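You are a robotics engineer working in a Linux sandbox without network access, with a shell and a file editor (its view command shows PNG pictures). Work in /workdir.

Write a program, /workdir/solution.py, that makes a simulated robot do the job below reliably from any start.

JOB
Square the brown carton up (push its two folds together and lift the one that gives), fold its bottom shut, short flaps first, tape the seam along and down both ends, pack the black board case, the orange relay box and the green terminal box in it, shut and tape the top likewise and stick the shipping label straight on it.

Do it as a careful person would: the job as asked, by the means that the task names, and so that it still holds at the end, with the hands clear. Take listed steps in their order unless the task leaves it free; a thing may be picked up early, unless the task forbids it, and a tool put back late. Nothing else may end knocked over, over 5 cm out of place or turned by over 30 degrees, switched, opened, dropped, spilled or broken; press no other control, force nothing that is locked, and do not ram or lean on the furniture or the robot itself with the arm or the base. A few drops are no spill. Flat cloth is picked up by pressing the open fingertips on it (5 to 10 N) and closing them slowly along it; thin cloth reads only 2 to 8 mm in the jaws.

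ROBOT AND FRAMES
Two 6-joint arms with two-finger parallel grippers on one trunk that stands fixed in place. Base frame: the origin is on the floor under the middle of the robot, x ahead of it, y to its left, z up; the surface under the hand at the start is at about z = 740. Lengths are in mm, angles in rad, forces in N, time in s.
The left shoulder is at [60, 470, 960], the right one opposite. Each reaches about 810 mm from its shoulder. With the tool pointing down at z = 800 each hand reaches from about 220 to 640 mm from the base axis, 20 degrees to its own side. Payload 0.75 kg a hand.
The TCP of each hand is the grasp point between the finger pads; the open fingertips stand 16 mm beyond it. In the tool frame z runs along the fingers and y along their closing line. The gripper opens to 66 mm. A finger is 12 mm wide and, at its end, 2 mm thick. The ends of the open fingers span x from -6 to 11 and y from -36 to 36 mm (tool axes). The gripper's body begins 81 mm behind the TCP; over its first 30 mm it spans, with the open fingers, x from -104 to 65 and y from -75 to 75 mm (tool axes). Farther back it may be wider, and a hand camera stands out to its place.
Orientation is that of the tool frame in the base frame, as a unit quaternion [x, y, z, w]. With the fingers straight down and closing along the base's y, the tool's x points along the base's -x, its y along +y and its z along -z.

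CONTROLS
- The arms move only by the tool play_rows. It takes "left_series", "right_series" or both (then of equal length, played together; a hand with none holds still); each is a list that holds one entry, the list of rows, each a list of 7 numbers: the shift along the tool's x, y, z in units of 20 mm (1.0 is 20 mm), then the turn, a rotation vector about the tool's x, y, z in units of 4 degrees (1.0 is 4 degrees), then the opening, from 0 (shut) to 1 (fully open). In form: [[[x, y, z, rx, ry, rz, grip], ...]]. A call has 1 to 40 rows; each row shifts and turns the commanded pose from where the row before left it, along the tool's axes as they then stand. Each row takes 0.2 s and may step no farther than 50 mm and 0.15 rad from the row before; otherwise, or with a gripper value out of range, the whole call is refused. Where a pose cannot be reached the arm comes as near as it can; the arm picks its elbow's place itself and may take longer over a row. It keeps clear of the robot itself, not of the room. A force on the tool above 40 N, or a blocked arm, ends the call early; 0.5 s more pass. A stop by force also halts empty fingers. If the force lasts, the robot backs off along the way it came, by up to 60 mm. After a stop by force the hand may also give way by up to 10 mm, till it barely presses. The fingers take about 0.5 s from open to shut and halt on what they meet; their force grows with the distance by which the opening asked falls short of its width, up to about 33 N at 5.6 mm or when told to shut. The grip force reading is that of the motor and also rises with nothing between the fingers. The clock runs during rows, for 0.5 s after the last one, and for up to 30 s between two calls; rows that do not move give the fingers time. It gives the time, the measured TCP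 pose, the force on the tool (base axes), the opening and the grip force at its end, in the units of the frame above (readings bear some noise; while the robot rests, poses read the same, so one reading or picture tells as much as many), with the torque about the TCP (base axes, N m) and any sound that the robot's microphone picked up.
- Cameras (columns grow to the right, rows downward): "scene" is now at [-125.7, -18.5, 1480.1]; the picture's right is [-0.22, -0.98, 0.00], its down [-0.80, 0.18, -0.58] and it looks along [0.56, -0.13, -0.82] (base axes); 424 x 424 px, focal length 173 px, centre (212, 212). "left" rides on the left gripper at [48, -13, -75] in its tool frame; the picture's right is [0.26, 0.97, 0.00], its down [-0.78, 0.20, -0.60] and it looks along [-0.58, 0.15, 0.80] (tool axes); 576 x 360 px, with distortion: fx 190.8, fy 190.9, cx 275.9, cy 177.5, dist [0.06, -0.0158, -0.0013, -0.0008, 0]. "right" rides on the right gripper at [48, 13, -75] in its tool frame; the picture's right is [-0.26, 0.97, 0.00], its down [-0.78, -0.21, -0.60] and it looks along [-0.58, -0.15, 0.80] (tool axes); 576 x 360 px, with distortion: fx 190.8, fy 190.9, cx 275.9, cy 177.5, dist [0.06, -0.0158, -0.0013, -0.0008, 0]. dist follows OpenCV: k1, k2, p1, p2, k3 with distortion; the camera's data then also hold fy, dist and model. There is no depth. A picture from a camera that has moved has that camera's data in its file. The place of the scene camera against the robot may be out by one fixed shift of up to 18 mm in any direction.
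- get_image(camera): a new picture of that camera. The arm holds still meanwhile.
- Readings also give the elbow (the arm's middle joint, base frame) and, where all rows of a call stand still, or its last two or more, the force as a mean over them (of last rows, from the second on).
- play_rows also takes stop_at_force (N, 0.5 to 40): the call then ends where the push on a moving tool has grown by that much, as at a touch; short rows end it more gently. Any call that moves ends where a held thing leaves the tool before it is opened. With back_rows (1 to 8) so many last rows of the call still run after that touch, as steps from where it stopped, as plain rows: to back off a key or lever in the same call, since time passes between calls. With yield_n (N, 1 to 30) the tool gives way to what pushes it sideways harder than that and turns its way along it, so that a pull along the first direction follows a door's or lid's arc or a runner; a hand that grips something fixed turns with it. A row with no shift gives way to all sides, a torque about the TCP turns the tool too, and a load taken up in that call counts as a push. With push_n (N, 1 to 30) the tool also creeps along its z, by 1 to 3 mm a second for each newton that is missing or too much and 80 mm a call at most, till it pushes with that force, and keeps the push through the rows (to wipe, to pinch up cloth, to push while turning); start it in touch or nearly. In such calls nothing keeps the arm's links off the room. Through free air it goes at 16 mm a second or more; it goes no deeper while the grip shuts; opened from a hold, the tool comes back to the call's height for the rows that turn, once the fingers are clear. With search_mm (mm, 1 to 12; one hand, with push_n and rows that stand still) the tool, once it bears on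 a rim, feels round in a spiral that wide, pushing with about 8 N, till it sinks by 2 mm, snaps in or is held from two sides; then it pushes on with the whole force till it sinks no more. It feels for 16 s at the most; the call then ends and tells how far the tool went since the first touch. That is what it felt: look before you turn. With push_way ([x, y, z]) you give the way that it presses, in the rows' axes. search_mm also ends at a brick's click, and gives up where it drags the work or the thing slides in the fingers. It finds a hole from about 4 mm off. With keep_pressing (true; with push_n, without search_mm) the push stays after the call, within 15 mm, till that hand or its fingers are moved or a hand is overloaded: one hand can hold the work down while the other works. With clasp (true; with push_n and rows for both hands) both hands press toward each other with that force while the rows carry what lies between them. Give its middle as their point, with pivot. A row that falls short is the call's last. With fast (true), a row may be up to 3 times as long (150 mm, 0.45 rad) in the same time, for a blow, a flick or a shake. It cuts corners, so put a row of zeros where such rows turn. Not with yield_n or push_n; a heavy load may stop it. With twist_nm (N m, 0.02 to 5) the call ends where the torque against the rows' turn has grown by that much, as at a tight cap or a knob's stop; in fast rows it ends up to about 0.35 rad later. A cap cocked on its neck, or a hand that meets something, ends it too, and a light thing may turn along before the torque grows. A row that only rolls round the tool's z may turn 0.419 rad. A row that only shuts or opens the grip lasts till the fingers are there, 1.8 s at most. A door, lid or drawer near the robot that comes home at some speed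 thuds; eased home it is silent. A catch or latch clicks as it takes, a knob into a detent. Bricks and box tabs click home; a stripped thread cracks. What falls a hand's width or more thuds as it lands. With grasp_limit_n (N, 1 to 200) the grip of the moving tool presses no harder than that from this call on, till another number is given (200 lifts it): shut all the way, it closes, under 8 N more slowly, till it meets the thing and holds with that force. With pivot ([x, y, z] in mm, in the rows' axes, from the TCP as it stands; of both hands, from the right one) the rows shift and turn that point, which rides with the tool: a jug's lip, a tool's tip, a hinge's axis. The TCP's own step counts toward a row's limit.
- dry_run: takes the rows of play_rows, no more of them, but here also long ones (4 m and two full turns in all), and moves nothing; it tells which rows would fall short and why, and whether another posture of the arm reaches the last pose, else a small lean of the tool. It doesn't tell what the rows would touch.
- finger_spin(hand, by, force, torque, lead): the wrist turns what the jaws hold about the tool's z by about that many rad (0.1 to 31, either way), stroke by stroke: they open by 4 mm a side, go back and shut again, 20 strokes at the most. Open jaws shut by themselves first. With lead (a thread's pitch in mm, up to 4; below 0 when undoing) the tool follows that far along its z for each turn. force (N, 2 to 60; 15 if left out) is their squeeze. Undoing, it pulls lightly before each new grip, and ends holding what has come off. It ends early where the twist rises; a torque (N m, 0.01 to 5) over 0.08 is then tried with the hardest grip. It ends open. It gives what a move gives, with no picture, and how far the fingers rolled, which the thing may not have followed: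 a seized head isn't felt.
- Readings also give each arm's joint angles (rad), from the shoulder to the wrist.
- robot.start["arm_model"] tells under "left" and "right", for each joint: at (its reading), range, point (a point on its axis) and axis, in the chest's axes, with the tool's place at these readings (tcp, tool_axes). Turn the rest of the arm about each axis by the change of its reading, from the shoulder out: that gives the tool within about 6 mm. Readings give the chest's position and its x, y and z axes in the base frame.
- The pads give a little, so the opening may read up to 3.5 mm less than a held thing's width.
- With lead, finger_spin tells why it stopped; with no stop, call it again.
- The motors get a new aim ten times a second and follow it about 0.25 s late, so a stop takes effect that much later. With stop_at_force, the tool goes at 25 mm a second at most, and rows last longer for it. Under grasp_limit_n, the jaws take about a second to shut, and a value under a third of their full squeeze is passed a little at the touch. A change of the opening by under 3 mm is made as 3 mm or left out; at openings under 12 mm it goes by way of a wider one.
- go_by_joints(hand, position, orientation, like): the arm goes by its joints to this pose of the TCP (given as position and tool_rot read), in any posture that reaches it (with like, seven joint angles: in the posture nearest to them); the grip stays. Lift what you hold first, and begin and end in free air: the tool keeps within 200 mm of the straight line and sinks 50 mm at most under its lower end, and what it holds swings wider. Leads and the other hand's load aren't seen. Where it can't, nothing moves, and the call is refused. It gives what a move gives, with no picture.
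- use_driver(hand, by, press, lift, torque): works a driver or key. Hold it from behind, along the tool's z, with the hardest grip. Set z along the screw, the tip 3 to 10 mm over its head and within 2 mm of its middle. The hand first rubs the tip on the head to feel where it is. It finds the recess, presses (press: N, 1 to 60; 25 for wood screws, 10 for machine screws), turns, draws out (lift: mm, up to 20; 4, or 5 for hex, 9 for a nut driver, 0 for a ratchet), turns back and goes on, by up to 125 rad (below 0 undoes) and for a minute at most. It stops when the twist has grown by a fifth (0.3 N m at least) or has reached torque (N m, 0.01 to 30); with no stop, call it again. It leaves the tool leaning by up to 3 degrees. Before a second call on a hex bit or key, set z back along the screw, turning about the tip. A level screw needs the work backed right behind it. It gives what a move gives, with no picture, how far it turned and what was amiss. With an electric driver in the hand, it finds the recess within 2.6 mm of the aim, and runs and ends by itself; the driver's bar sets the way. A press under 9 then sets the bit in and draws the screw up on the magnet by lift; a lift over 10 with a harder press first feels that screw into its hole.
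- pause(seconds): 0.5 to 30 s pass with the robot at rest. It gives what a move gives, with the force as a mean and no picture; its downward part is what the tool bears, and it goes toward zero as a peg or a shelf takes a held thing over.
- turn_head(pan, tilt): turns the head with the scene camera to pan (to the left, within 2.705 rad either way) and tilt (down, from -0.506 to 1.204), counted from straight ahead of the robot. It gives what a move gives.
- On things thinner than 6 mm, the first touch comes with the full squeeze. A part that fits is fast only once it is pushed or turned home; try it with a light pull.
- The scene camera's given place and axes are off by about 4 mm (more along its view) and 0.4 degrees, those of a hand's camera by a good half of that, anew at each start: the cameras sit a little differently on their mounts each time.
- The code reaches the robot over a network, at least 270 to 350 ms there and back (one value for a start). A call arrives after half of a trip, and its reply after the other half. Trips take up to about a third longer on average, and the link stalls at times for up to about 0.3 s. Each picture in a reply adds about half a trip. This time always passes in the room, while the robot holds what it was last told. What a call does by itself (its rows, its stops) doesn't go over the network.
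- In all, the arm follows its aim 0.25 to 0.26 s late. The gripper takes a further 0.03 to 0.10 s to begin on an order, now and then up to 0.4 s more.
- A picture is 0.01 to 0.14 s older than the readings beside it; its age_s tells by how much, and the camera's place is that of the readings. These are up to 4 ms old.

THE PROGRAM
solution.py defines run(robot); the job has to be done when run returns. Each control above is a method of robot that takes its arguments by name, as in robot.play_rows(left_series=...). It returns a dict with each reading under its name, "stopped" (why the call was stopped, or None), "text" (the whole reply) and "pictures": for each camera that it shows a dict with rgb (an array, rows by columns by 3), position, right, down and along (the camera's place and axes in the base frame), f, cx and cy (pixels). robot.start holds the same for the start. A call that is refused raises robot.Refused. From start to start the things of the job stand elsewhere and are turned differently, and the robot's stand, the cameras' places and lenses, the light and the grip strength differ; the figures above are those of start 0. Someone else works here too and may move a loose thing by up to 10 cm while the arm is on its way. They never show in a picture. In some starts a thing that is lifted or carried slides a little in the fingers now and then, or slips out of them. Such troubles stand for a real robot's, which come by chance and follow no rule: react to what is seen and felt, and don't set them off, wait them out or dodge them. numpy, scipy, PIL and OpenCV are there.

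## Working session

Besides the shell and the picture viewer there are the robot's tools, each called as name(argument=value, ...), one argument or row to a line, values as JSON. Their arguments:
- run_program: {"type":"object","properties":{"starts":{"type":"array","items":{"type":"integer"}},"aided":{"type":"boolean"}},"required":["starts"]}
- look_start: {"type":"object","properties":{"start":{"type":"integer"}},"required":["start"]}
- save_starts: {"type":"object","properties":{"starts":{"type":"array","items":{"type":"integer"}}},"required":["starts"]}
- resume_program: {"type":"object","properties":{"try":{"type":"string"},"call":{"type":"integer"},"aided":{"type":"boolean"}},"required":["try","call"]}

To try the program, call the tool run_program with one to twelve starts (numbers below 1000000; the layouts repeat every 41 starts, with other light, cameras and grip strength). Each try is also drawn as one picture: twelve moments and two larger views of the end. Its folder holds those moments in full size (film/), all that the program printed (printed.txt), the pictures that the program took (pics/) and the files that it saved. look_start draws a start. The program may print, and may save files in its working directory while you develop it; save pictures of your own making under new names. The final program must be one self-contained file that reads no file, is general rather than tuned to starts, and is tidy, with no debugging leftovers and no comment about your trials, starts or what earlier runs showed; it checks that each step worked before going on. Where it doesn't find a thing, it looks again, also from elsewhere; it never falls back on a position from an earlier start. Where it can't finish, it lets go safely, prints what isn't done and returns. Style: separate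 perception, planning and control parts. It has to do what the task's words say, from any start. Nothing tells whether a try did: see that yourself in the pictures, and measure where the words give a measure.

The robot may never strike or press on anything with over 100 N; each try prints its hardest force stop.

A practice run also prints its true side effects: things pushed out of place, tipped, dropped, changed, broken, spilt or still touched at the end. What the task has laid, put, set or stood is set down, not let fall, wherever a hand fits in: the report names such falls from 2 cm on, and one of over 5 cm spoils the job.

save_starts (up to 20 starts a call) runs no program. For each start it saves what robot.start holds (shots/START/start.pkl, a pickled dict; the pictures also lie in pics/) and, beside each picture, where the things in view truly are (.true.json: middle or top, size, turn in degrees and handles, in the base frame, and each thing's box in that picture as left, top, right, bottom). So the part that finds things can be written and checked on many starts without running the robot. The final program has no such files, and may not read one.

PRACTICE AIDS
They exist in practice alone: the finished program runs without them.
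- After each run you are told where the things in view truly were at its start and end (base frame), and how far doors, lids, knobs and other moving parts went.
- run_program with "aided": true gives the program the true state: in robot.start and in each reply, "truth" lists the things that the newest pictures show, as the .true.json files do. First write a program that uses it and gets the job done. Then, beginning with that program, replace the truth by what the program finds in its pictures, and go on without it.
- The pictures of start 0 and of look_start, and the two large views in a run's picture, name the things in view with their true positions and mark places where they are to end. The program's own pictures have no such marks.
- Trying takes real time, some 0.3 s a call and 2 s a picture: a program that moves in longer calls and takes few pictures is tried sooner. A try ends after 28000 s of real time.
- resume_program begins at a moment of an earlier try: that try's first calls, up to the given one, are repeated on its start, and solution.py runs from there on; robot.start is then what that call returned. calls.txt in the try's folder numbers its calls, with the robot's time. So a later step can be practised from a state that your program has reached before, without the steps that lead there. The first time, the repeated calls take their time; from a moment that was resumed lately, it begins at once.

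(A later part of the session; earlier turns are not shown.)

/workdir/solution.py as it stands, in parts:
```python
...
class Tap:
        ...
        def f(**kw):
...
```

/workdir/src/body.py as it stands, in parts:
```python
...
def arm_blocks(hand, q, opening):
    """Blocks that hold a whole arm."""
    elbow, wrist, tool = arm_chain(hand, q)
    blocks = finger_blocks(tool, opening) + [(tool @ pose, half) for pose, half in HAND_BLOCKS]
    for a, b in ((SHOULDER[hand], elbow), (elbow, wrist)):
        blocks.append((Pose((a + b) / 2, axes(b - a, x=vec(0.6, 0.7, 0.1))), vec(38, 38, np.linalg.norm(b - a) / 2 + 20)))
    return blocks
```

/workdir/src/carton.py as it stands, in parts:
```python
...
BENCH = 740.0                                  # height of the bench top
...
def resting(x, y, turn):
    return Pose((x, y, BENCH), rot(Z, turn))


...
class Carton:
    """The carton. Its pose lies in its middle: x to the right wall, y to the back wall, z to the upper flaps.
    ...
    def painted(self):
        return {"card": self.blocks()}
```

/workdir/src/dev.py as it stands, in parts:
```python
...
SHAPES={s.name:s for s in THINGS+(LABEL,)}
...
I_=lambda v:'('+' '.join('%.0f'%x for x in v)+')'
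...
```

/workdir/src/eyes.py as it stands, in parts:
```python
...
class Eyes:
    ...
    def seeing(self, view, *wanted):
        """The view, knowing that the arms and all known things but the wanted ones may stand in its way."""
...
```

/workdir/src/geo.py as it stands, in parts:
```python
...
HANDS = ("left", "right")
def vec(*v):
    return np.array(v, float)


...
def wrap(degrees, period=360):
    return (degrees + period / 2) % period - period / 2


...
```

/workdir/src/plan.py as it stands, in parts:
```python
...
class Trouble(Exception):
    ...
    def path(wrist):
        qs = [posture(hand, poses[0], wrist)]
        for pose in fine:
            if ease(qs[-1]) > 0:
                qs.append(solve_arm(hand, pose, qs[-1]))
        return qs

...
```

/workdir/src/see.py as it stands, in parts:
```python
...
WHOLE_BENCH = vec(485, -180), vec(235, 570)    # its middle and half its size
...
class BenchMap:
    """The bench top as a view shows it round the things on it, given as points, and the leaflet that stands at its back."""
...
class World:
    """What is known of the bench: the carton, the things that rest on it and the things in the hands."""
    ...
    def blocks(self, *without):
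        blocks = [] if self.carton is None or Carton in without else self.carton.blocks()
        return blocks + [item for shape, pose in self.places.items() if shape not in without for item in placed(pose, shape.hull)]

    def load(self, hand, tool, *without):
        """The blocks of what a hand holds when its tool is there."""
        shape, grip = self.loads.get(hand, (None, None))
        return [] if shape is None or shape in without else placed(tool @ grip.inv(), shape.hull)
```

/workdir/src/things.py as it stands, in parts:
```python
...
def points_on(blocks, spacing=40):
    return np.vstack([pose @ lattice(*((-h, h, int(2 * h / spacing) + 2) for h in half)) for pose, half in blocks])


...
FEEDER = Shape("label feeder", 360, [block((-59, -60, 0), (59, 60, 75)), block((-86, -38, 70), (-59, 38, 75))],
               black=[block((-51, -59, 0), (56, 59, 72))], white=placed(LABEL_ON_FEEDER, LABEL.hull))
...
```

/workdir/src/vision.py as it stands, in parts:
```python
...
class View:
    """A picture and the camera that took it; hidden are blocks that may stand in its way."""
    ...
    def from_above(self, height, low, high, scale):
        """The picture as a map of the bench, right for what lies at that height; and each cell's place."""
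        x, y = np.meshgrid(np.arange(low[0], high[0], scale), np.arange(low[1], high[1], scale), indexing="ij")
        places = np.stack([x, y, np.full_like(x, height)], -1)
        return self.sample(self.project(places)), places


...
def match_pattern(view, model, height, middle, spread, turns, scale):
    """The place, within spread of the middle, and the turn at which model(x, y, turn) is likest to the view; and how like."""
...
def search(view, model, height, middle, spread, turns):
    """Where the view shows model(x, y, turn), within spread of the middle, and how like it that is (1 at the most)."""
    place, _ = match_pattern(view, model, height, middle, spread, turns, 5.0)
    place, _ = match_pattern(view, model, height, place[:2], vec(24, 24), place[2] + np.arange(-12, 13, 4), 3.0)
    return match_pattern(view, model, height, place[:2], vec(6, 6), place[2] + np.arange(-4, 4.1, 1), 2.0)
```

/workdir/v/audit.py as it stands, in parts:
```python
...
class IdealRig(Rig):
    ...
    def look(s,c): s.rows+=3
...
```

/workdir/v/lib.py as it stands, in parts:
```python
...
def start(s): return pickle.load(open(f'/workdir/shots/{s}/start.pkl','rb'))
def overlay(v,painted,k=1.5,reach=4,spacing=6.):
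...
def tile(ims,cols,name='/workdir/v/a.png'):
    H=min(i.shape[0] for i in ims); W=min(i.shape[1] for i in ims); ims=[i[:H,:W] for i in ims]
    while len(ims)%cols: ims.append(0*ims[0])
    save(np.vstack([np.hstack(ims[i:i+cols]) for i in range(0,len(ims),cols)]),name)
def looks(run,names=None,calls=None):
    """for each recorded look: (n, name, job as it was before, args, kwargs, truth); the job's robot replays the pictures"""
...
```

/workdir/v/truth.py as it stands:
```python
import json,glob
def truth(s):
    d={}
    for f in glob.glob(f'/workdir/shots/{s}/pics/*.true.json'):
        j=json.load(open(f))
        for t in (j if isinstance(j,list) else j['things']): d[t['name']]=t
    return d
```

View /workdir/v/a.png

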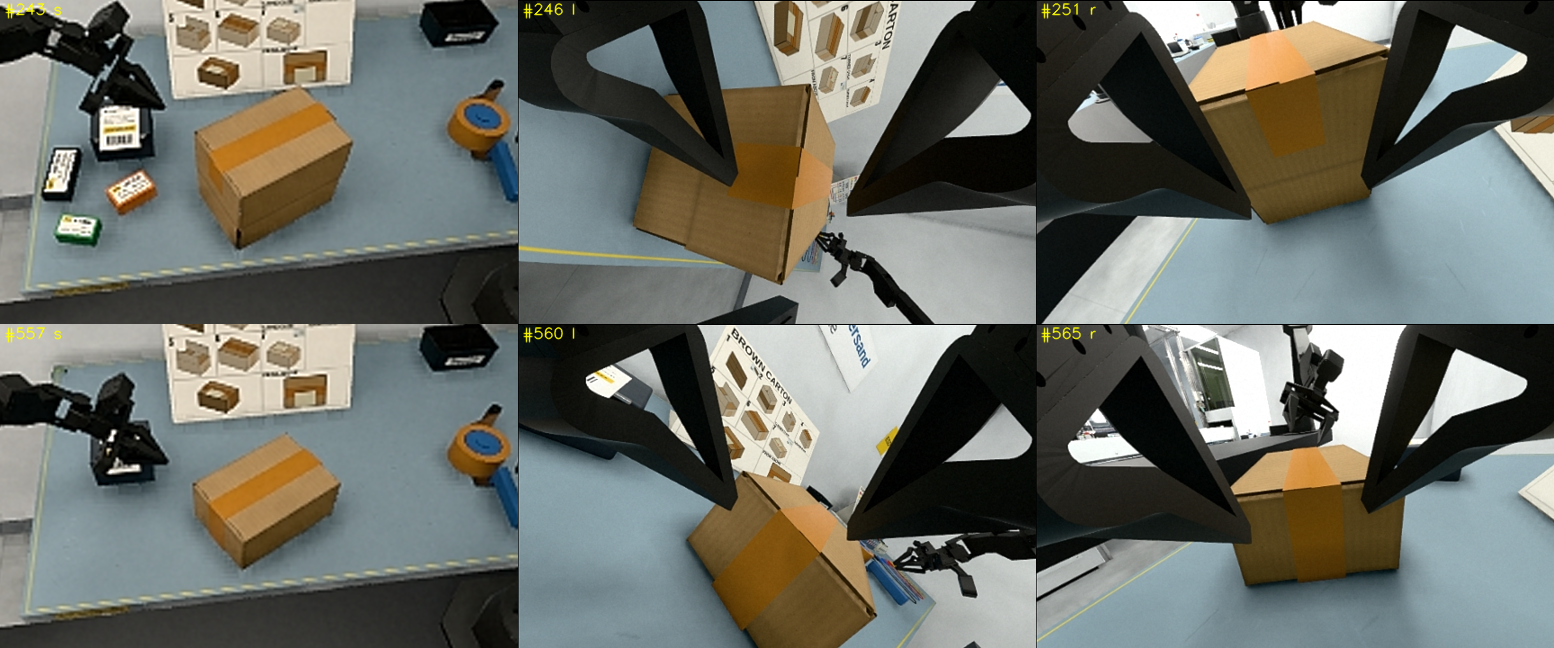

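```bash
cd /workdir && for r in runs/03[5-9]* runs/04*; do echo "$r $(grep -c . $r/log.txt) snaps:$(grep -c snap $r/log.txt) rips:$(grep -c rip\$ $r/log.txt) $(tail -1 $r/log.txt | cut -c1-80)"; done; ls -la --time-style=+%H:%M exp/e2[0-9].py | awk '{print $6,$7}' | tr '\n' ' '; grep -l "tape_ways\|tape_first" exp/*.py
```

```text
runs/035_start17 202 snaps:1 rips:0 #164 pic right 
runs/036_start17 191 snaps:1 rips:0 #147 pic right 
runs/037_start17 24 snaps:0 rips:0 #22 R(278 -227 915) e(7 9 20)7 F(3 2 5) g29.9  right hand out of reach, approach
runs/038_start17  snaps: rips: 
runs/039_start17 135 snaps:1 rips:0 #111 pic left 
runs/040_start17 187 snaps:1 rips:0 #148 pic right 
runs/041_start17 153 snaps:0 rips:0 #116 pic scene 
runs/042_start17 140 snaps:0 rips:0 #113 R(314 144 1006) e(-2 12 -33)6 F(-2 -16 -4) g21.8  stopped in row 3 (right h
runs/043_start17 181 snaps:3 rips:0 #144 pic right 
runs/044_start17 160 snaps:2 rips:0 #127 L(422 24 968) e(-0 -1 -0)0 F(13 -11 -3)  
runs/045_start17 210 snaps:2 rips:0 carton [ 391.4 -147.6  864. ] [152.7 -95.3  -0. ] 91.8 [ 1.2  1.4 -1.1  1.4] [89
runs/046_start17 237 snaps:2 rips:0 carton [ 374.2 -150.1  864. ] [ -0.    0.  -61.9] 88.2 [89.9 89.7 89.8 89.7] [-0
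runs/047_start17 190 snaps:2 rips:0 TRY 0 -30 66 35
runs/048_start17 233 snaps:2 rips:0 carton [ 371.4 -147.6  864. ] [ -0.    0.  -63.9] 88.2 [89.9 89.7 89.8 89.7] [ 0
runs/049_start17 225 snaps:2 rips:0 #182 L(327 -44 843) e(-2 -11 39)13 F(1 -2 -1) R(447 -273 834) e(8 -7 29)9 F(-9 -
20:43 exp/e20.py 20:47 exp/e21.py 21:20 exp/e22.py 21:25 exp/e23.py 21:43 exp/e24.py 21:50 exp/e25.py 21:57 exp/e26.py 22:01 exp/e27.py 22:10 exp/e28.py 22:24 exp/e29.py exp/e24.py
exp/e25.py
exp/e26.py
exp/gun.pygrep: runs/038_start17/log.txt: No such file or directory
grep: runs/038_start17/log.txt: No such file or directory
grep: runs/038_start17/log.txt: No such file or directory
tail: cannot open 'runs/038_start17/log.txt' for reading: No such file or directory
```

```bash
cd /workdir && ./lg 58_17 196 230
```

```text
00:48:47
== 058_start17
#196 left
*196 gun_grip (2 0 3)(-1 -3 0) f0.69
#197 R(515 -445 1000) e(-0 -0 -0)1 F(9 -2 -10) g21.8
#198 R(514 -445 1001) e(-1 0 1)0 F(8 -1 -10) g21.8
!#199 L(352 -112 930) e(-7 -5 -1)1 F(-2 3 28) R(509 -429 999) e(-0 3 1)3 F(3 -7 -3) g22.4 FT=-2 heard: rip
!#200 L(352 -112 929) e(-7 -5 -1)1 F(-2 4 27) R(508 -428 973) e(-1 4 -1)3 F(3 -6 1) g22.8 heard: rip
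#201 L(352 -112 929) e(-8 -5 -1)1 F(-4 5 27) R(507 -427 947) e(-2 5 -1)3 F(2 -5 2) g22.8
!#202 L(352 -112 929) e(-7 -5 -1)1 F(-4 5 23) R(466 -334 1119) e(12 -26 -8)7 F(9 1 -7) g21.8 heard: snap
#203 L(352 -112 930) e(-7 -5 -1)1 F(-4 4 24) R(455 -308 1126) e(0 -0 -0)1 F(3 0 -11) g21.8
#204 right
#205 scene
#206 left
*206 gun_grip (5 1 4)(-1 -7 -1) f0.60
#207 L(352 -112 930) e(-7 -5 -1)1 F(-3 4 24) R(454 -309 1129) e(-0 -0 -1)2 F(3 2 -12) g21.8
!#208 L(352 -112 930) e(-7 -5 -1)1 F(-2 3 23) R(456 -311 1118) e(1 -2 -0)4 F(1 -1 9) g21.8 heard: rip
!#209 L(352 -112 930) e(-7 -5 -1)1 F(-3 3 24) R(455 -309 1107) e(-2 6 -4)4 F(-0 1 5) g21.8 heard: rip
!#210 L(352 -112 930) e(-7 -5 -1)1 F(-2 3 24) R(417 -225 1106) e(-1 3 -4)3 F(-2 -6 2) g21.8 |carton (316 -191 864) y-67 t90 heard: rip, rip, rip
#211 L(341 -56 984) e(1 1 1)0 |carton (312 -185 864) y-67 t90
#212 scene
*212 carton bu (381 -155 -67) a87 (90 90 90 90) err(-3 4 0 1) a88 f0.97
#213 L(340 -55 982) e(-0 3 -2)0
#214 L(404 -35 958) e(-0 -1 -1)1
#215 L(404 -35 929) e(0 -1 1)0
#216 L(404 -37 928) e(0 -3 -1)1 F(-8 6 20)
!#217 L(405 -37 928) e(1 -3 -0)1 F(2 -2 21) R(380 -135 1109) e(1 0 -1)2 F(-0 -8 4) g21.8 |carton (309 -179 869) y-67 t90 heard: rip, rip
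#218 L(404 -37 928) e(0 -3 -1)1 F(3 -1 20) R(295 60 1097) e(26 -63 68)25 F(-1 -12 -5) g21.8 |carton (311 -185 864) y-68 t90
#219 L(405 -36 928) e(1 -2 -1)1 F(1 -2 20) R(270 122 1033) e(1 -2 4)4 F(-0 -16 -3) g21.8
#220 right
#221 scene
#222 left
*222 gun_grip (3 1 6)(1 -6 0) f0.62
#223 R(267 121 1028) e(-1 -0 -0)3 F(-0 19 -9) g21.8
#224 R(268 121 1029) e(1 -0 1)1 F(1 19 -9) g21.8
!#225 L(408 -34 928) e(4 0 -1)1 F(0 -1 21) R(275 108 1033) e(2 -0 7)2 F(-2 23 -5) g22.1 heard: rip
!#226 L(409 -33 929) e(5 1 -0)1 F(0 -2 21) R(283 104 1003) e(9 -4 1)2 F(-2 2 1) g22.1 |carton (314 -193 864) y-66 t90 heard: rip
#227 L(408 -33 929) e(4 1 -0)1 F(-0 0 20) R(284 104 977) e(10 -5 2)2 F(-3 0 1) g22.1
#228 L(406 -35 929) e(2 -1 -0)1 F(3 -1 21) R(284 90 1011) e(4 -1 1)1 F(1 15 -10) g22.4
!#229 L(405 -36 929) e(1 -2 0)1 F(2 -0 21) R(302 43 1064) e(1 -0 -0)2 F(1 8 -9) g22.1 heard: snap
#230 R(352 -77 1187) e(0 -1 2)1 F(4 12 -3) g22.1
```

```bash
cd /workdir && sed -n '/def run/,$p' exp/e23.py | tail -32 | cut -c1-220; echo ....; sed -n '/def run/,$p' exp/e24.py | tail -22 | cut -c1-220; for r in 036 040 041 042; do echo == $r; grep -n "rip\|snap" runs/${r}*/log.txt | head -3 | cut -c1-60; done
```

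```text
def run(robot):
    b=Rig(robot); p=calibrate(b); b.swing(left=[PARK],right=[PARK])
    d=np.r_[p[:2]-b.T['brown carton']['centre'][:2],0]; s17=p[0]>400
    square(b,Pose((*p[:2],740),rot(Z,p[2])),pics=True,top=143 if s17 else 135,hold=0 if s17 else 3)
    B=truebox(b,d); standup2(b,B,(385,-118,-81),85,False)
    c=level(true_carton(b,d),864); c=c.at(c.pose.shifted(c.pose.R[:,0]*9))
    c=shut_flaps(b,c,d)
    t=b.T['blue tape gun']; G=Pose(t['centre'],rot(Z,t['yaw'])).shifted(d)
    blocks=c.blocks()+HIGH
    for eye,at in (((100,-50,150),(135,-40,10)),((60,50,120),(135,-40,10))):
        try: b.move(right=66); b.travel('right',look_pose('right',G@vec(*eye),G@vec(*at),-X if eye[0]<150 else -Z),blocks,rest=1); b.pic('right',tag='head')
        except Trouble as e: log(e)
    take_gun(b,G,d,blocks)
    u=-c.pose.R[:,0]; T=c.pose@(49.6*Z)
    W=lambda s,z,P,H=HELD:gun_at(T+s*u+z*Z,u,P)@H
    way=[gun_at(vec(540,-600,840),rot(Z,140)@X,25)@HELD,W(-200,-20,90),W(-150,-55,100)]
    log(follow('right',[b.right.target]+way,b.right.goal)[0])
    b.move(right=way); b.settle('right'); b.pic('scene'); H=inhand(b,d,GRIP,c); b.pic('left')
    v=c.pose.R[:,1]
    for y,P,off,f in ((-48,85,6,4),(0,85,20,6),(48,85,34,8)):
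        V=lambda s,z:W(s,z,P,H).shifted(y*v)
        b.move(right=(V(-150,-80),GW)); b.settle('right'); inhand(b,d,H,c)
        b.move(right=V(-129,-80),pace=5); b.move(right=(V(-129+off,-80),GW+f*u),pace=4,rest=2); inhand(b,d,H,c); log(b.last['right_finger_force'],b.last['right_ft_torque'])
        for z in (-60,-40,-20): b.move(right=V(-129+off,z),pace=6); inhand(b,d,H,c)
        b.move(right=(V(-150,-20),GW),pace=6); inhand(b,d,H,c)
        for s in (-190,-240): b.move(right=V(s,-20),pace=10); inhand(b,d,H,c); b.pic('scene')
    put_gun(b,G,d)
    peek(b,'right',c.pose@np.array([(113,0,50),(113,0,-50)]),c.pose@vec(240,0,60),c.blocks()+HIGH)
....
    if not dry(b) and b.right.pose.gap(b.right.target)[0]>18: return
    b.move(left=(b.left.target.backed(15),0*Z),pace=8); b.move(left=b.left.target.backed(60)); b.pic('left')
    c=level(true_carton(b,d),864)
    S=steady(c,-95,62,58,42,0); room,path=follow('left',[S.shifted(30*Z),S]); log(room,np.degrees(path[0]))
    b.move(left=0); b.travel('left',path[0],c.blocks()+gun_blocks(b.right.target@H.inv())+HIGH,margin=20); b.settle('left')
    b.move(left=S,pace=6); b.move(left=-15*Z); b.pic('left')
    w=tape_ways(c,H)
    for k in ('rest','over','down'):
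        for x in w[k]: b.move(right=x,pace=6,turn=3); inhand(b,d,H,c)
        b.pic('left')
    b.pic('scene')
    for x in w['cut']: b.move(right=x,pace=8,turn=3); inhand(b,d,H,c); b.pic('left')
    u=-c.pose.R[:,0]; T=c.pose@(49.6*Z); W=lambda s,z,P:gun_at(T+s*u+z*Z,u,P)@H
    b.move(right=[W(200,50,80),W(100,70,85)]); b.pic('left')
    b.move(left=(b.left.target.backed(15),0*Z),pace=8); b.move(left=b.left.target.backed(60))
    b.move(right=[W(0,90,90),W(-200,60,90)]); b.pic('scene')
    c=level(true_carton(b,d),864); blocks=c.blocks()+HIGH+gun_blocks(b.right.target@HELD.inv())
    b.move(left=66); peek(b,'left',c.pose@np.array([(-113,0,50),(-113,0,-50)]),c.pose@vec(-230,0,60),blocks)
    b.move(right=W(-330,60,90))
    b.travel('left',PARK,HIGH)
    put_gun(b,G,d)
    peek(b,'right',c.pose@np.array([(113,0,50),(113,0,-50)]),c.pose@vec(240,0,60),c.blocks()+HIGH)
== 036
105:   grip [-53.1 -17.5  -8.9] [0.4 0.2]
107:   grip [-52.9 -18.7  -8. ] [2.1 0.7]
110:   grip [-52.7 -18.   -8.7] [4.  0.1]
== 040
96:   grip [-54.6 -17.8  -8.8] [0.4 0.2]
98:   grip [-54.4 -18.6  -7.7] [1.7 0.4]
101:   grip [-53.9 -18.8  -8.5] [2.3 0.2]
== 041
96:   grip [-54.6 -17.8  -8.8] [0.4 0.2]
98:   grip [-54.4 -18.6  -7.7] [1.7 0.4]
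101:   grip [-53.9 -18.8  -8.5] [2.3 0.2]
== 042
96:   grip [-54.6 -17.8  -8.8] [0.4 0.2]
98:   grip [-54.4 -18.6  -7.7] [1.7 0.4]
101:   grip [-53.9 -18.8  -8.5] [2.3 0.2]
```

```bash
cd /workdir && for r in 040 042; do echo == $r; awk '/^#(8[89]|9[0-9]|1[01][0-9]) /{on=1} /^#114 /{on=0} on' runs/${r}*/log.txt | sed 's/L([^)]*) e([^)]*)[0-9]* F([^)]*) //; s/  */ /g' | grep -v " pic " | tail -34 | cut -c1-150; done; diff <(sed -n '/^def tape_ways/,/return w/p' runs/040*/solution.py) <(sed -n '/^def tape_ways/,/return w/p' runs/042*/solution.py)
```

```text
== 040
 grip [-57. -17.7 -4.7] [ 1.5 -0. ] roller [-128.9 -11.3 3.9]
#116 R(345 45 1096) e(-1 -0 -8)2 F(-2 -11 -4) g21.8 
 grip [-58.2 -17.4 -4.9] [1.5 0.1] roller [-125.9 -4.7 -5.4]
#117 R(331 93 1055) e(0 -2 -6)3 F(-3 -13 -3) g21.8 
 grip [-57.6 -17.8 -3.7] [ 1.7 -0.3] roller [-126.5 -1.1 -20.2]
#119 R(331 96 1032) e(1 -2 -5)3 F(-1 1 -0) g21.8 |carton (317 -166 864) y-73 t90 
 grip [-57.4 -18.3 -4.4] [ 0.9 -1.2] roller [-126.6 -4.2 -41. ]
#120 R(330 96 997) e(0 -2 -6)3 F(-1 -2 -0) g21.8 
 grip [-57.8 -17.6 -4.3] [ 0.8 -0.9] roller [-125.5 -4.2 -75.4]
#123 R(326 102 1005) e(-4 0 -7)1 F(0 5 -10) g21.8 
 grip [-57.8 -17.5 -4.4] [ 0.9 -1. ] roller [-140.5 -6. -73.7]
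#125 R(332 78 1037) e(-5 0 -5)1 F(2 18 -8) g21.8 heard: snap 
 grip [-57.1 -17.1 -4.2] [ 1.2 -1.5] roller [-199.4 -6.3 -73.4]
#127 R(336 66 1059) e(-4 1 -4)1 F(3 9 -8) g21.8 
 grip [-58.1 -16.4 -4.3] [ 2.2 -0.4] roller [-242.8 -2.7 -52.4]
#129 R(376 -56 1181) e(-2 3 -3)1 F(4 14 -3) g21.8 
#131 
#132 
#133 R(473 -361 1171) e(4 2 -2)1 F(9 5 -3) g21.8 
carton [ 389.7 -143.8 864. ] [ -0. 0. -73.2] 87.7 [89.9 89.7 90. 89.7] [-2.1 -0. 1.1 0. ]
#135 
#136 FT=-1 
#138 R(511 -486 1171) e(4 1 -1)1 F(-8 2 -5) g21.8 
#139 
#140 R(401 -588 807) e(3 3 -2)2 F(-6 6 -0) g21.8 
#141 R(397 -591 807) e(-1 0 -2)0 F(8 -7 -12) g21.8 
#142 R(398 -591 810) e(0 0 1)0 F(8 -7 -12) g21.8 
 grip [-55.4 -17.6 -7.9] [5.2 0.4]
#143 R(399 -593 791) e(1 -2 2)2 F(-6 4 3) g21.8 
#144 R(395 -554 766) e(1 0 2)3 F(8 -1 -8) g21.8 
 grip [-55.5 -17.4 -9.1] [1.9 0.5]
#145 R(395 -553 766) e(1 0 2)2 F(8 -3 -5) g43.9 |gun (449 -533 769) y8 t0 
#146 R(395 -562 836) e(0 -1 2)2 F(2 -0 -7) g43.9 
#147 R(425 -304 886) e(-4 -2 4)2 F(-2 0 2) g43.9 
== 042
#89 R(463 -308 1051) e(-1 1 4)1 F(1 -1 2) g21.8 
#90 R(463 -308 1046) e(-0 1 -0)0 F(-1 -1 -1) g21.8 
 grip [-57.7 -16.6 -8.8] [2.4 0.3] roller [148.6 7.9 -65.5]
#93 R(456 -287 1052) e(0 0 -3)6 F(2 -1 -12) g23.8 |carton (325 -172 864) y-71 t90 
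 grip [-59.6 -15.3 -9.8] [ 7.5 10. ] roller [127.1 12.1 -61.9]
#94 R(455 -286 1087) e(-1 2 -1)5 F(4 -1 -12) g24.1 |gun (459 -308 1027) y-6 t96 
 grip [-60.6 -15.4 -9.6] [ 7.9 12. ] roller [128.8 15. -28.5]
#95 R(457 -287 1112) e(1 1 -1)4 F(4 -1 -12) g24.1 |gun (460 -309 1052) y-3 t96 
 grip [-60.5 -15.2 -9.9] [ 8. 12.4] roller [130. 16.4 -3.5]
#96 R(469 -324 1120) e(0 2 2)0 F(-0 1 1) g21.8 
 grip [-63.1 -14.9 -11.3] [8.6 2.5] roller [110.5 19.7 17. ]
 grip [-63.1 -14.9 -11.3] [8.6 2.5] roller [110.5 19.7 17. ]
#97 R(465 -306 1110) e(-4 10 -3)2 F(-4 -2 -2) g21.8 heard: rip 
 grip [-63.5 -15. -10.9] [8.8 1.8] roller [80.5 -3.6 13.1]
#98 R(426 -201 1108) e(-5 7 -5)2 F(-4 -6 -0) g21.8 heard: rip, rip, rip 
 grip [-62.7 -16.1 -9.2] [9. 1.] roller [-35.1 -3.8 14.3]
#101 |carton (319 -164 864) y-73 t90 
#102 
carton [ 390.7 -141.8 864. ] [ -0. 0. -73.2] 87.7 [90.3 90. 90.3 90. ] [-1.9 -0. 0.9 0. ]
0.3651421420081171 [ 37.9 47.3 53.3 59.5 73.7 -92.5]
#104 
#105 FT=-2 
#106 
#107 
#109 R(394 -119 1109) e(-6 6 -4)1 F(-3 -9 1) g21.8 BT=4 |carton (318 -159 866) y-74 t90 heard: rip, rip 
 grip [-61.9 -15.6 -7.9] [9.3 1. ] roller [-113.1 -2.8 12.7]
#110 R(333 82 1098) e(14 -63 56)23 F(-2 -16 -5) g21.8 |carton (318 -162 864) y-74 t90 
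#111 R(314 144 1043) e(-5 -1 1)2 F(-2 -18 -3) g21.8 
 grip [-62.1 -17.8 -4.1] [8.6 1.2] roller [-143.4 1.3 -6.8]
 grip [-62.1 -17.8 -4.1] [8.6 1.2] roller [-143.4 1.3 -6.8]
#113 R(314 144 1006) e(-2 12 -33)6 F(-2 -16 -4) g21.8 stopped in row 3 (right hand): the force on the tool passed its limit 
```

```bash
cd /workdir && diff <(sed -n '/^def tape_first/,/^def tape_rest/p' runs/043*/solution.py) <(sed -n '/^def tape_first/,/^def tape_rest/p' runs/044*/solution.py) | cut -c1-230; awk '/^#(8[89]|9[0-9]|10[0-9]) /{on=1} /^#108 /{on=0} on' runs/043*/log.txt | sed 's/L([^)]*) e([^)]*)[0-9]* F([^)]*) //; s/  */ /g' | grep -v " pic " | head -36 | cut -c1-150;  sed -n '/^def tape_first/,/^def tape_rest/p' runs/043*/solution.py | cut -c1-230
```

```text
#89 R(463 -308 1051) e(-1 1 4)1 F(1 -1 2) g21.8 
#90 R(463 -308 1046) e(-0 1 -0)0 F(-1 -1 -1) g21.8 
 grip [-57.7 -16.6 -8.8] [2.4 0.3] roller [148.6 7.9 -65.5]
 grip [-57.6 -17.4 -8.2] [ 3.4 -0. ] roller [148.9 17.9 -65.1]
#93 R(460 -311 1050) e(-0 1 -3)1 F(2 3 -11) g21.8 |carton (325 -172 864) y-71 t90 
#94 R(460 -312 1052) e(-0 0 -0)0 F(3 2 -11) g21.8 
#95 R(455 -295 1054) e(0 -1 2)5 F(-4 -6 -1) g22.1 
 grip [-58.3 -18.1 -8.5] [3.8 2.3] roller [128.6 2.4 -57. ]
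#96 R(455 -295 1086) e(0 -1 2)4 F(4 -2 -12) g22.1 
 grip [-58.8 -17.5 -8.9] [5.4 3.2] roller [127.8 7.3 -25.8]
#97 R(454 -293 1117) e(-0 1 5)3 F(3 -0 -10) g22.1 
 grip [-58.8 -16.5 -9.2] [6.5 3.4] roller [122.2 11.5 6. ]
#98 R(454 -297 1133) e(-0 -1 3)1 F(-6 -3 -4) g21.8 
 grip [-59.3 -16.7 -9.3] [6.8 1.2] roller [113.8 10.9 23.2]
 grip [-59.3 -16.7 -9.3] [6.8 1.2] roller [113.8 10.9 23.2]
#99 R(457 -297 1122) e(1 -2 -0)1 F(-3 -2 -1) g21.8 heard: rip 
 grip [-58.9 -16.6 -9.7] [6.3 1.3] roller [114.5 -1.1 13.2]
#100 R(458 -301 1110) e(-1 4 -3)1 F(-0 0 4) g21.8 heard: rip 
 grip [-58.8 -16.6 -9.1] [5.9 0.6] roller [82.8 -4.5 13.7]
#101 R(425 -212 1109) e(-2 3 -4)1 F(-4 -6 -2) g21.8 heard: rip 
 grip [-59. -16.3 -7.7] [6.4 0.9] roller [-10.9 -2.9 12.3]
#104 |carton (320 -164 864) y-72 t90 heard: snap, rip 
#105 FT=-2 
carton [ 392.2 -140.2 864. ] [ -0. 0. -71.9] 87.7 [90.3 90. 90.3 90. ] [-1.8 -0. 0.9 0. ]
0.3911168793689115 [ 37.8 45.7 56.2 60. 72. -93.1]
#107 
#109 
#110 
#111 
#113 R(389 -111 1108) e(-5 4 -5)1 F(-2 -8 -1) g21.8 heard: snap 
 grip [-59. -16.8 -6.6] [6.6 0.6] roller [-111. -4. 11.3]
#114 R(326 86 1096) e(8 -30 30)11 F(-2 -14 -4) g21.8 
#115 R(317 113 1070) e(-2 -2 4)2 F(-2 -16 -5) g21.8 
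 grip [-58.5 -19.2 -3.1] [ 5.5 -0.5] roller [-140.3 -0.9 -1. ]
 grip [-58.5 -19.2 -3.1] [ 5.5 -0.5] roller [-140.3 -0.9 -1. ]
#117 R(317 103 1070) e(2 -3 6)3 F(1 13 -7) g21.8 heard: rip 
```

```bash
cd /workdir && sed -n '/^def run/,$p' runs/043*/solution.py | grep -n "go(\|W(" | head -12 | cut -c1-250; echo; sed -n '/^def run/,$p' runs/044*/solution.py | grep -n "go(\|W(" | head -12 | cut -c1-250; python3 - <<'EOF'
import cv2,glob
im=cv2.imread('/workdir/runs/058_start17/pics/560_left.png'); fs=sorted(glob.glob('/workdir/runs/058_start17/pics/*right.png')); print([f.split('/')[-1][:3] for f in fs])
EOF
python3 v/show.py 58_17 2 1.3 251 246 z200 @432,-261,930
```

```text
28:    b.move(right=[W(200,50,80),W(100,70,85)]); b.pic('left')
30:    b.move(right=[W(0,90,90),W(-200,60,90)]); b.pic('scene')
33:    b.move(right=W(-330,60,90))

['000', '036', '038', '041', '044', '047', '049', '052', '055', '073', '216', '226', '236', '253', '268', '285', '371', '391', '413', '428', '447', '465', '527', '539', '551', '567', '583', '600', '605']
[246, 251][ WARN:0@0.011] global loadsave.cpp:275 findDecoder imread_('/workdir/runs/058_start17/pics/560_left.png'): can't open/read file: check file path/integrity
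```

View /workdir/v/a.png

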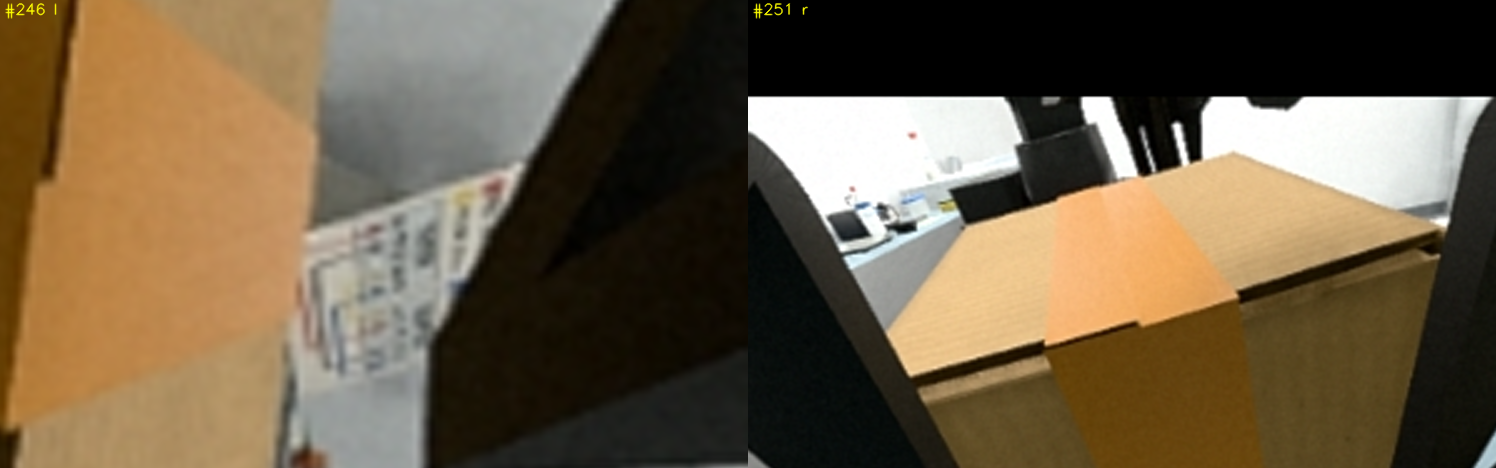

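```bash
cd /workdir && cat > v/q3.py <<'EOF'
import sys; sys.path.insert(0,'/workdir/v')
from lib import *
LAY=pickle.load(open('/workdir/v/layouts.pkl','rb'))
for n in range(40):
    flat,P=LAY[n][:2]; S=start(n); W=World(); W.carton=Carton(flat); W.places={SHAPES[k]:resting(*p) for k,p in P.items()}; hid=W.blocks()
    for h in HANDS: hid+=arm_blocks(h,np.delete(np.array(S[h+'_joint angles']),2),66)
    m=BenchMap(View(S['pictures']['scene'],hidden=hid),points_on(W.blocks(Carton)))
    print(n,'C'+I_(flat),*[k[0].upper()+I_(np.r_[p[:2],wrap(p[2],SHAPES[k].period)]) for k,p in P.items()],'near %.0f left %.0f leaf %s'%(m.near,m.left,I_((m.leaflet[0]@vec(-100,230,-120))[:2])))
EOF
python3 v/q3.py
```

```text
0 C(450 -180 -90) L(674 88 12) T(546 -591 12) B(493 175 -67) O(392 33 25) G(487 38 -87) near 345 left 235 leaf (795 5)
1 C(418 -218 -87) L(531 122 -16) T(465 -541 -17) B(353 134 -2) O(302 -62 3) G(477 -44 -31) near 245 left 240 leaf (665 -70)
2 C(406 -92 -72) L(637 164 14) T(523 -535 -12) B(478 258 63) O(364 118 -25) G(520 112 -76) near 285 left 335 leaf (775 -5)
3 C(346 -207 -80) L(489 15 16) T(478 -644 9) B(338 92 -82) O(440 148 10) G(301 -30 -59) near 250 left 170 leaf (580 -100)Traceback (most recent call last):
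  File "/workdir/v/q3.py", line 5, in <module>
    flat,P=LAY[n][:2]; S=start(n); W=World(); W.carton=Carton(flat); W.places={SHAPES[k]:resting(*p) for k,p in P.items()}; hid=W.blocks()
                                                       ~~~~~~^^^^^^
  File "<string>", line 7, in __init__
  File "carton", line 32, in __post_init__
    _,n,name,n0,args,before,after,view=r; a,k=loads(args); tap=Tap(None,start0,pics,n0-view); job=Job(tap); restore(job,before)
            ^^^^^^^^^^^^^^^^^^^^
TypeError: lib.resting() argument after * must be an iterable, not NoneType
```

```bash
cd /workdir && python3 - <<'EOF'
import pickle,sys
sys.path.insert(0,'v'); from truth import truth
import numpy as np
L=pickle.load(open('v/layouts.pkl','rb'))
for n in L:
    if L[n][0] is None:
        T=truth(n); print(n,[(k,T[k].get('centre'),T[k].get('axis')) for k in T if 'front' in k or 'left wall' in k][:3])
EOF
sed -i 's/    flat,P=LAY\[n\]\[:2\]; S=start(n);/    flat,P=LAY[n][:2]\n    if flat is None or n<4: continue\n    S=start(n);/' v/q3.py; python3 v/q3.py
```

```text
4 [('brown carton front bottom flap', [411.0, -107.0, 742.0], [0.16, 0.99, 0.0]), ('brown carton left wall', [502.0, -87.0, 748.0], [-0.99, 0.16, 0.0]), ('brown carton front top flap', [581.0, -136.0, 742.0], [-0.16, -0.99, 0.0])]
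36 [('brown carton front bottom flap', [389.0, -185.0, 742.0], [0.0, 1.0, 0.0]), ('brown carton left wall', [475.0, -150.0, 748.0], [-1.0, 0.0, 0.0]), ('brown carton front top flap', [561.0, -185.0, 742.0], [0.0, -1.0, 0.0])]
37 [('brown carton front bottom flap', [410.0, -172.0, 742.0], [0.05, 1.0, 0.0]), ('brown carton left wall', [498.0, -141.0, 748.0], [-1.0, 0.05, 0.0]), ('brown carton front top flap', [583.0, -180.0, 742.0], [-0.05, -1.0, 0.0])]
5 C(473 -55 -125) L(620 202 -4) T(457 -410 10) B(379 306 -4) O(345 143 80) G(443 199 -1) near 225 left 375 leaf (870 45)
6 C(437 -142 -65) L(586 99 -9) T(466 -501 -10) B(430 187 -13) O(333 73 68) G(437 68 -68) near 255 left 295 leaf (705 -25)
7 C(400 -83 -77) L(607 175 -4) T(420 -442 6) B(318 342 -4) O(460 283 -7) G(444 175 -56) near 245 left 364 leaf (900 0)
8 C(483 -268 -84) L(603 3 3) T(556 -605 -17) B(434 8 -41) O(564 131 -68) G(357 -128 68) near 310 left 175 leaf (760 -180)
9 C(370 -145 -67) L(525 81 -12) T(432 -573 16) B(525 217 16) O(300 46 89) G(395 30 9) near 255 left 275 leaf (645 15)
10 C(428 -145 -91) L(561 110 0) T(451 -551 5) B(349 218 -27) O(420 93 -20) G(513 223 39) near 245 left 259 leaf (705 -5)
11 C(427 -75 -76) L(588 183 21) T(448 -522 21) B(395 215 0) O(300 88 -76) G(416 120 66) near 260 left 250 leaf (700 55)
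12 C(473 -225 -75) L(566 50 14) T(485 -568 19) B(528 189 -23) O(337 73 -76) G(430 10 -35) near 305 left 230 leaf (700 -90)
13 C(464 -186 -88) L(634 30 11) T(633 -648 -5) B(363 132 16) O(372 -15 -5) G(513 -6 87) near 305 left 190 leaf (740 -120)
14 C(525 -228 -168) L(587 83 -16) T(457 -522 6) B(381 112 83) O(350 -22 -69) G(444 -53 -6) near 245 left 230 leaf (660 -100)
15 C(442 -185 -73) L(540 126 31) T(481 -546 18) B(344 224 29) O(315 67 87) G(406 107 -37) near 237 left 267 leaf (675 10)
16 C(324 -88 -86) L(583 61 -8) T(420 -571 16) B(475 242 -18) O(315 87 19) G(448 124 -73) near 241 left 300 leaf (900 0)
17 C(426 -135 -90) L(561 110 0) T(449 -538 4) B(479 236 -7) O(369 72 -6) G(343 199 76) near 245 left 285 leaf (680 5)
18 C(421 -145 -87) L(615 101 -34) T(480 -499 -5) B(372 210 -69) O(312 43 75) G(395 57 79) near 245 left 295 leaf (685 -105)
19 C(524 -215 -94) L(556 120 28) T(480 -652 13) B(368 152 82) O(337 -22 -43) G(503 -28 80) near 280 left 230 leaf (685 -80)
20 C(531 -93 -158) L(548 133 7) T(457 -520 5) B(424 207 -90) O(310 66 21) G(424 63 -27) near 245 left 285 leaf (715 15)
21 C(426 -119 -79) L(591 235 17) T(439 -499 11) B(347 242 -90) O(460 88 -47) G(325 111 -42) near 260 left 380 leaf (720 55)
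22 C(423 -130 -72) L(592 59 -9) T(482 -542 3) B(453 217 -1) O(362 132 -1) G(466 100 34) near 265 left 285 leaf (765 0)
23 C(472 -130 -94) L(598 120 -10) T(458 -537 13) B(433 200 0) O(312 -5 70) G(425 67 43) near 260 left 295 leaf (650 -30)
24 C(484 -84 -90) L(611 160 0) T(513 -485 5) B(440 242 -60) O(448 135 0) G(562 278 48) near 290 left 335 leaf (735 55)
25 C(474 -302 -66) L(627 -13 17) T(495 -650 -10) B(505 21 70) O(347 53 14) G(480 -101 -18) near 310 left 185 leaf (690 -235)
26 C(431 -120 -99) L(561 110 0) T(456 -533 5) B(355 220 -7) O(347 73 -62) G(450 78 -40) near 250 left 285 leaf (690 5)
27 C(584 -263 -95) L(571 -39 -8) T(532 -630 12) B(594 112 -58) O(412 -83 -23) G(373 26 -52) near 300 left 180 leaf (765 -90)
28 C(374 -68 -69) L(597 68 -7) T(458 -461 9) B(520 240 69) O(330 123 -79) G(413 149 -76) near 245 left 296 leaf (900 0)
29 C(441 -152 -97) L(640 200 0) T(561 -526 1) B(367 217 74) O(327 78 -46) G(505 131 -68) near 255 left 290 leaf (720 15)
30 C(514 -64 -93) L(552 152 0) T(452 -453 22) B(355 262 52) O(347 103 56) G(496 269 -24) near 240 left 316 leaf (900 0)
31 C(423 -150 -104) L(577 100 -39) T(553 -555 3) B(443 165 88) O(292 83 85) G(438 45 -5) near 250 left 250 leaf (605 -5)
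32 C(412 -83 -63) L(670 198 -15) T(488 -405 -12) B(390 312 88) O(532 279 65) G(439 167 25) near 295 left 385 leaf (740 55)
33 C(422 -37 -89) L(560 213 0) T(449 -441 5) B(415 325 -29) O(297 113 0) G(427 158 73) near 240 left 385 leaf (680 55)
34 C(344 -156 -86) L(631 95 -5) T(499 -526 -13) B(477 195 -28) O(332 205 50) G(425 85 -76) near 255 left 242 leaf (695 5)
35 C(362 -175 -94) L(573 8 -17) T(460 -649 0) B(437 106 -89) O(314 125 -6) G(337 -16 -6) near 245 left 156 leaf (715 -130)
38 C(530 -212 -116) L(638 39 18) T(473 -580 15) B(439 117 59) O(337 -98 -78) G(654 182 -88) near 290 left 240 leaf (750 -20)
39 C(366 -113 -76) L(549 86 2) T(486 -568 13) B(482 232 5) O(344 221 -23) G(398 99 7) near 245 left 280 leaf (900 0)
```

```bash
cd /workdir && cat > v/q4.py <<'EOF'
import sys; sys.path.insert(0,'/workdir/v')
from lib import *
ims=[]
def top(v):
    im,pl=v.from_above(BENCH,(200,-1100),(900,450),2.); im=np.ascontiguousarray(im.clip(0,255).astype(np.uint8)[::-1,::-1])
    for y in range(-1000,450,200): cv2.putText(im,str(y),((450-y)//2,345),0,.4,(255,255,0),1); cv2.line(im,((450-y)//2,0),((450-y)//2,350),(255,0,0),1)
    for x in (400,600,800): cv2.line(im,(0,(900-x)//2),(775,(900-x)//2),(255,0,0),1)
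    return im
for run in ('58_17','58_2'):
    for n,name,job,a,k,T in looks(run,['bench']): ims.append(top(job.rig.look('scene')))
for n in (33,5,3,25): ims.append(top(View(start(n)['pictures']['scene'])))
tile(ims,2)
EOF
python3 v/q4.py
```

```text
(no output)
```

View /workdir/v/a.png

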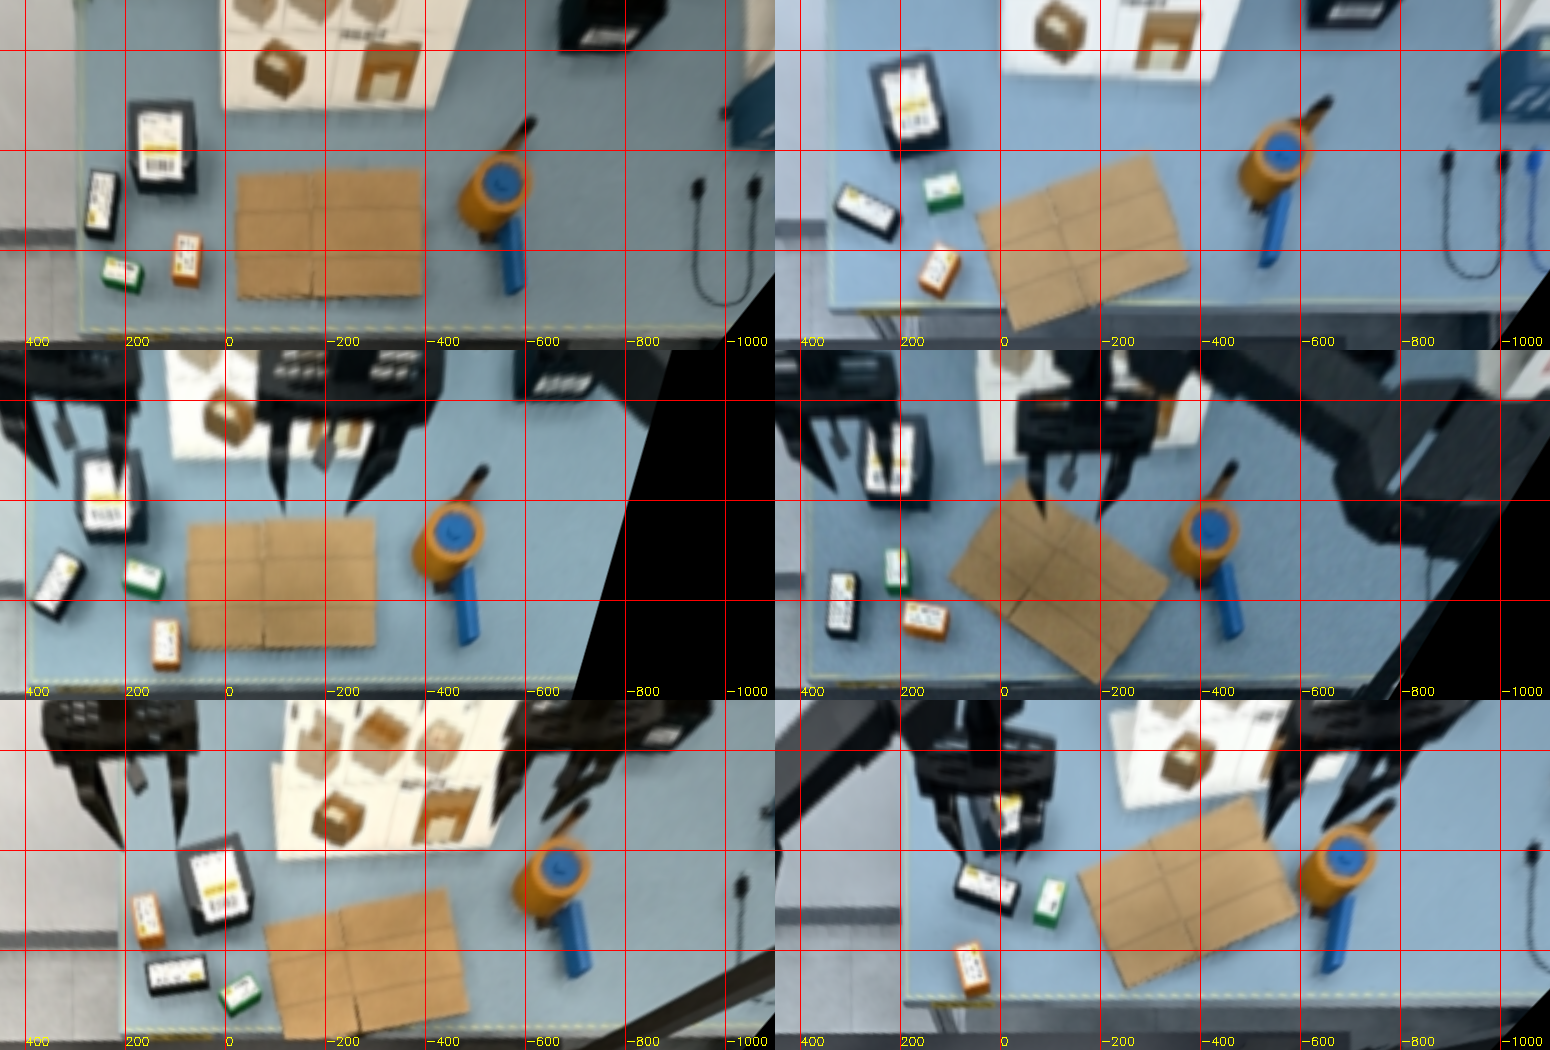

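```bash
cd /workdir && cat > v/q5.py <<'EOF'
import sys; sys.path.insert(0,'/workdir/v')
from lib import *
ims=[]
for n,name,job,a,k,T in looks('58_2',['thing'],[44]):
    v=job.eyes.seeing(a[0],FEEDER); m=lambda *p:FEEDER.painted(resting(*p))
    for mid,sp in (WHOLE_BENCH,(vec(620,160),vec(60,60))):
      for turns in (np.arange(-60,61,12.),np.arange(120,241,12.)): print(match_pattern(v,m,BENCH+60,mid,sp,turns,5.),search(v,m,BENCH+60,mid,sp,turns))
    ims.append(overlay(v,m(637,164,14),1)); ims.append(overlay(v,m(586,154,-165),1))
for n,name,job,a,k,T in looks('58_17',['thing'],[254,46]):
    v=job.eyes.seeing(a[0],a[1]); ims.append(overlay(v,a[1].painted(job.after.places[a[1]]),1))
tile(ims,2)
EOF
python3 v/q5.py
```

```text
(array([640., 170.,  12.]), 0.6701260209083557) (array([636., 167.,  14.]), 0.9103133678436279)
(array([585., 160., 192.]), 0.7239991426467896) (array([586., 154., 195.]), 0.7646102905273438)
(array([635., 165.,  12.]), 0.9055121541023254) (array([635., 167.,  15.]), 0.9106500744819641)
(array([590., 155., 192.]), 0.7039743065834045) (array([587., 155., 195.]), 0.7628642916679382)
```

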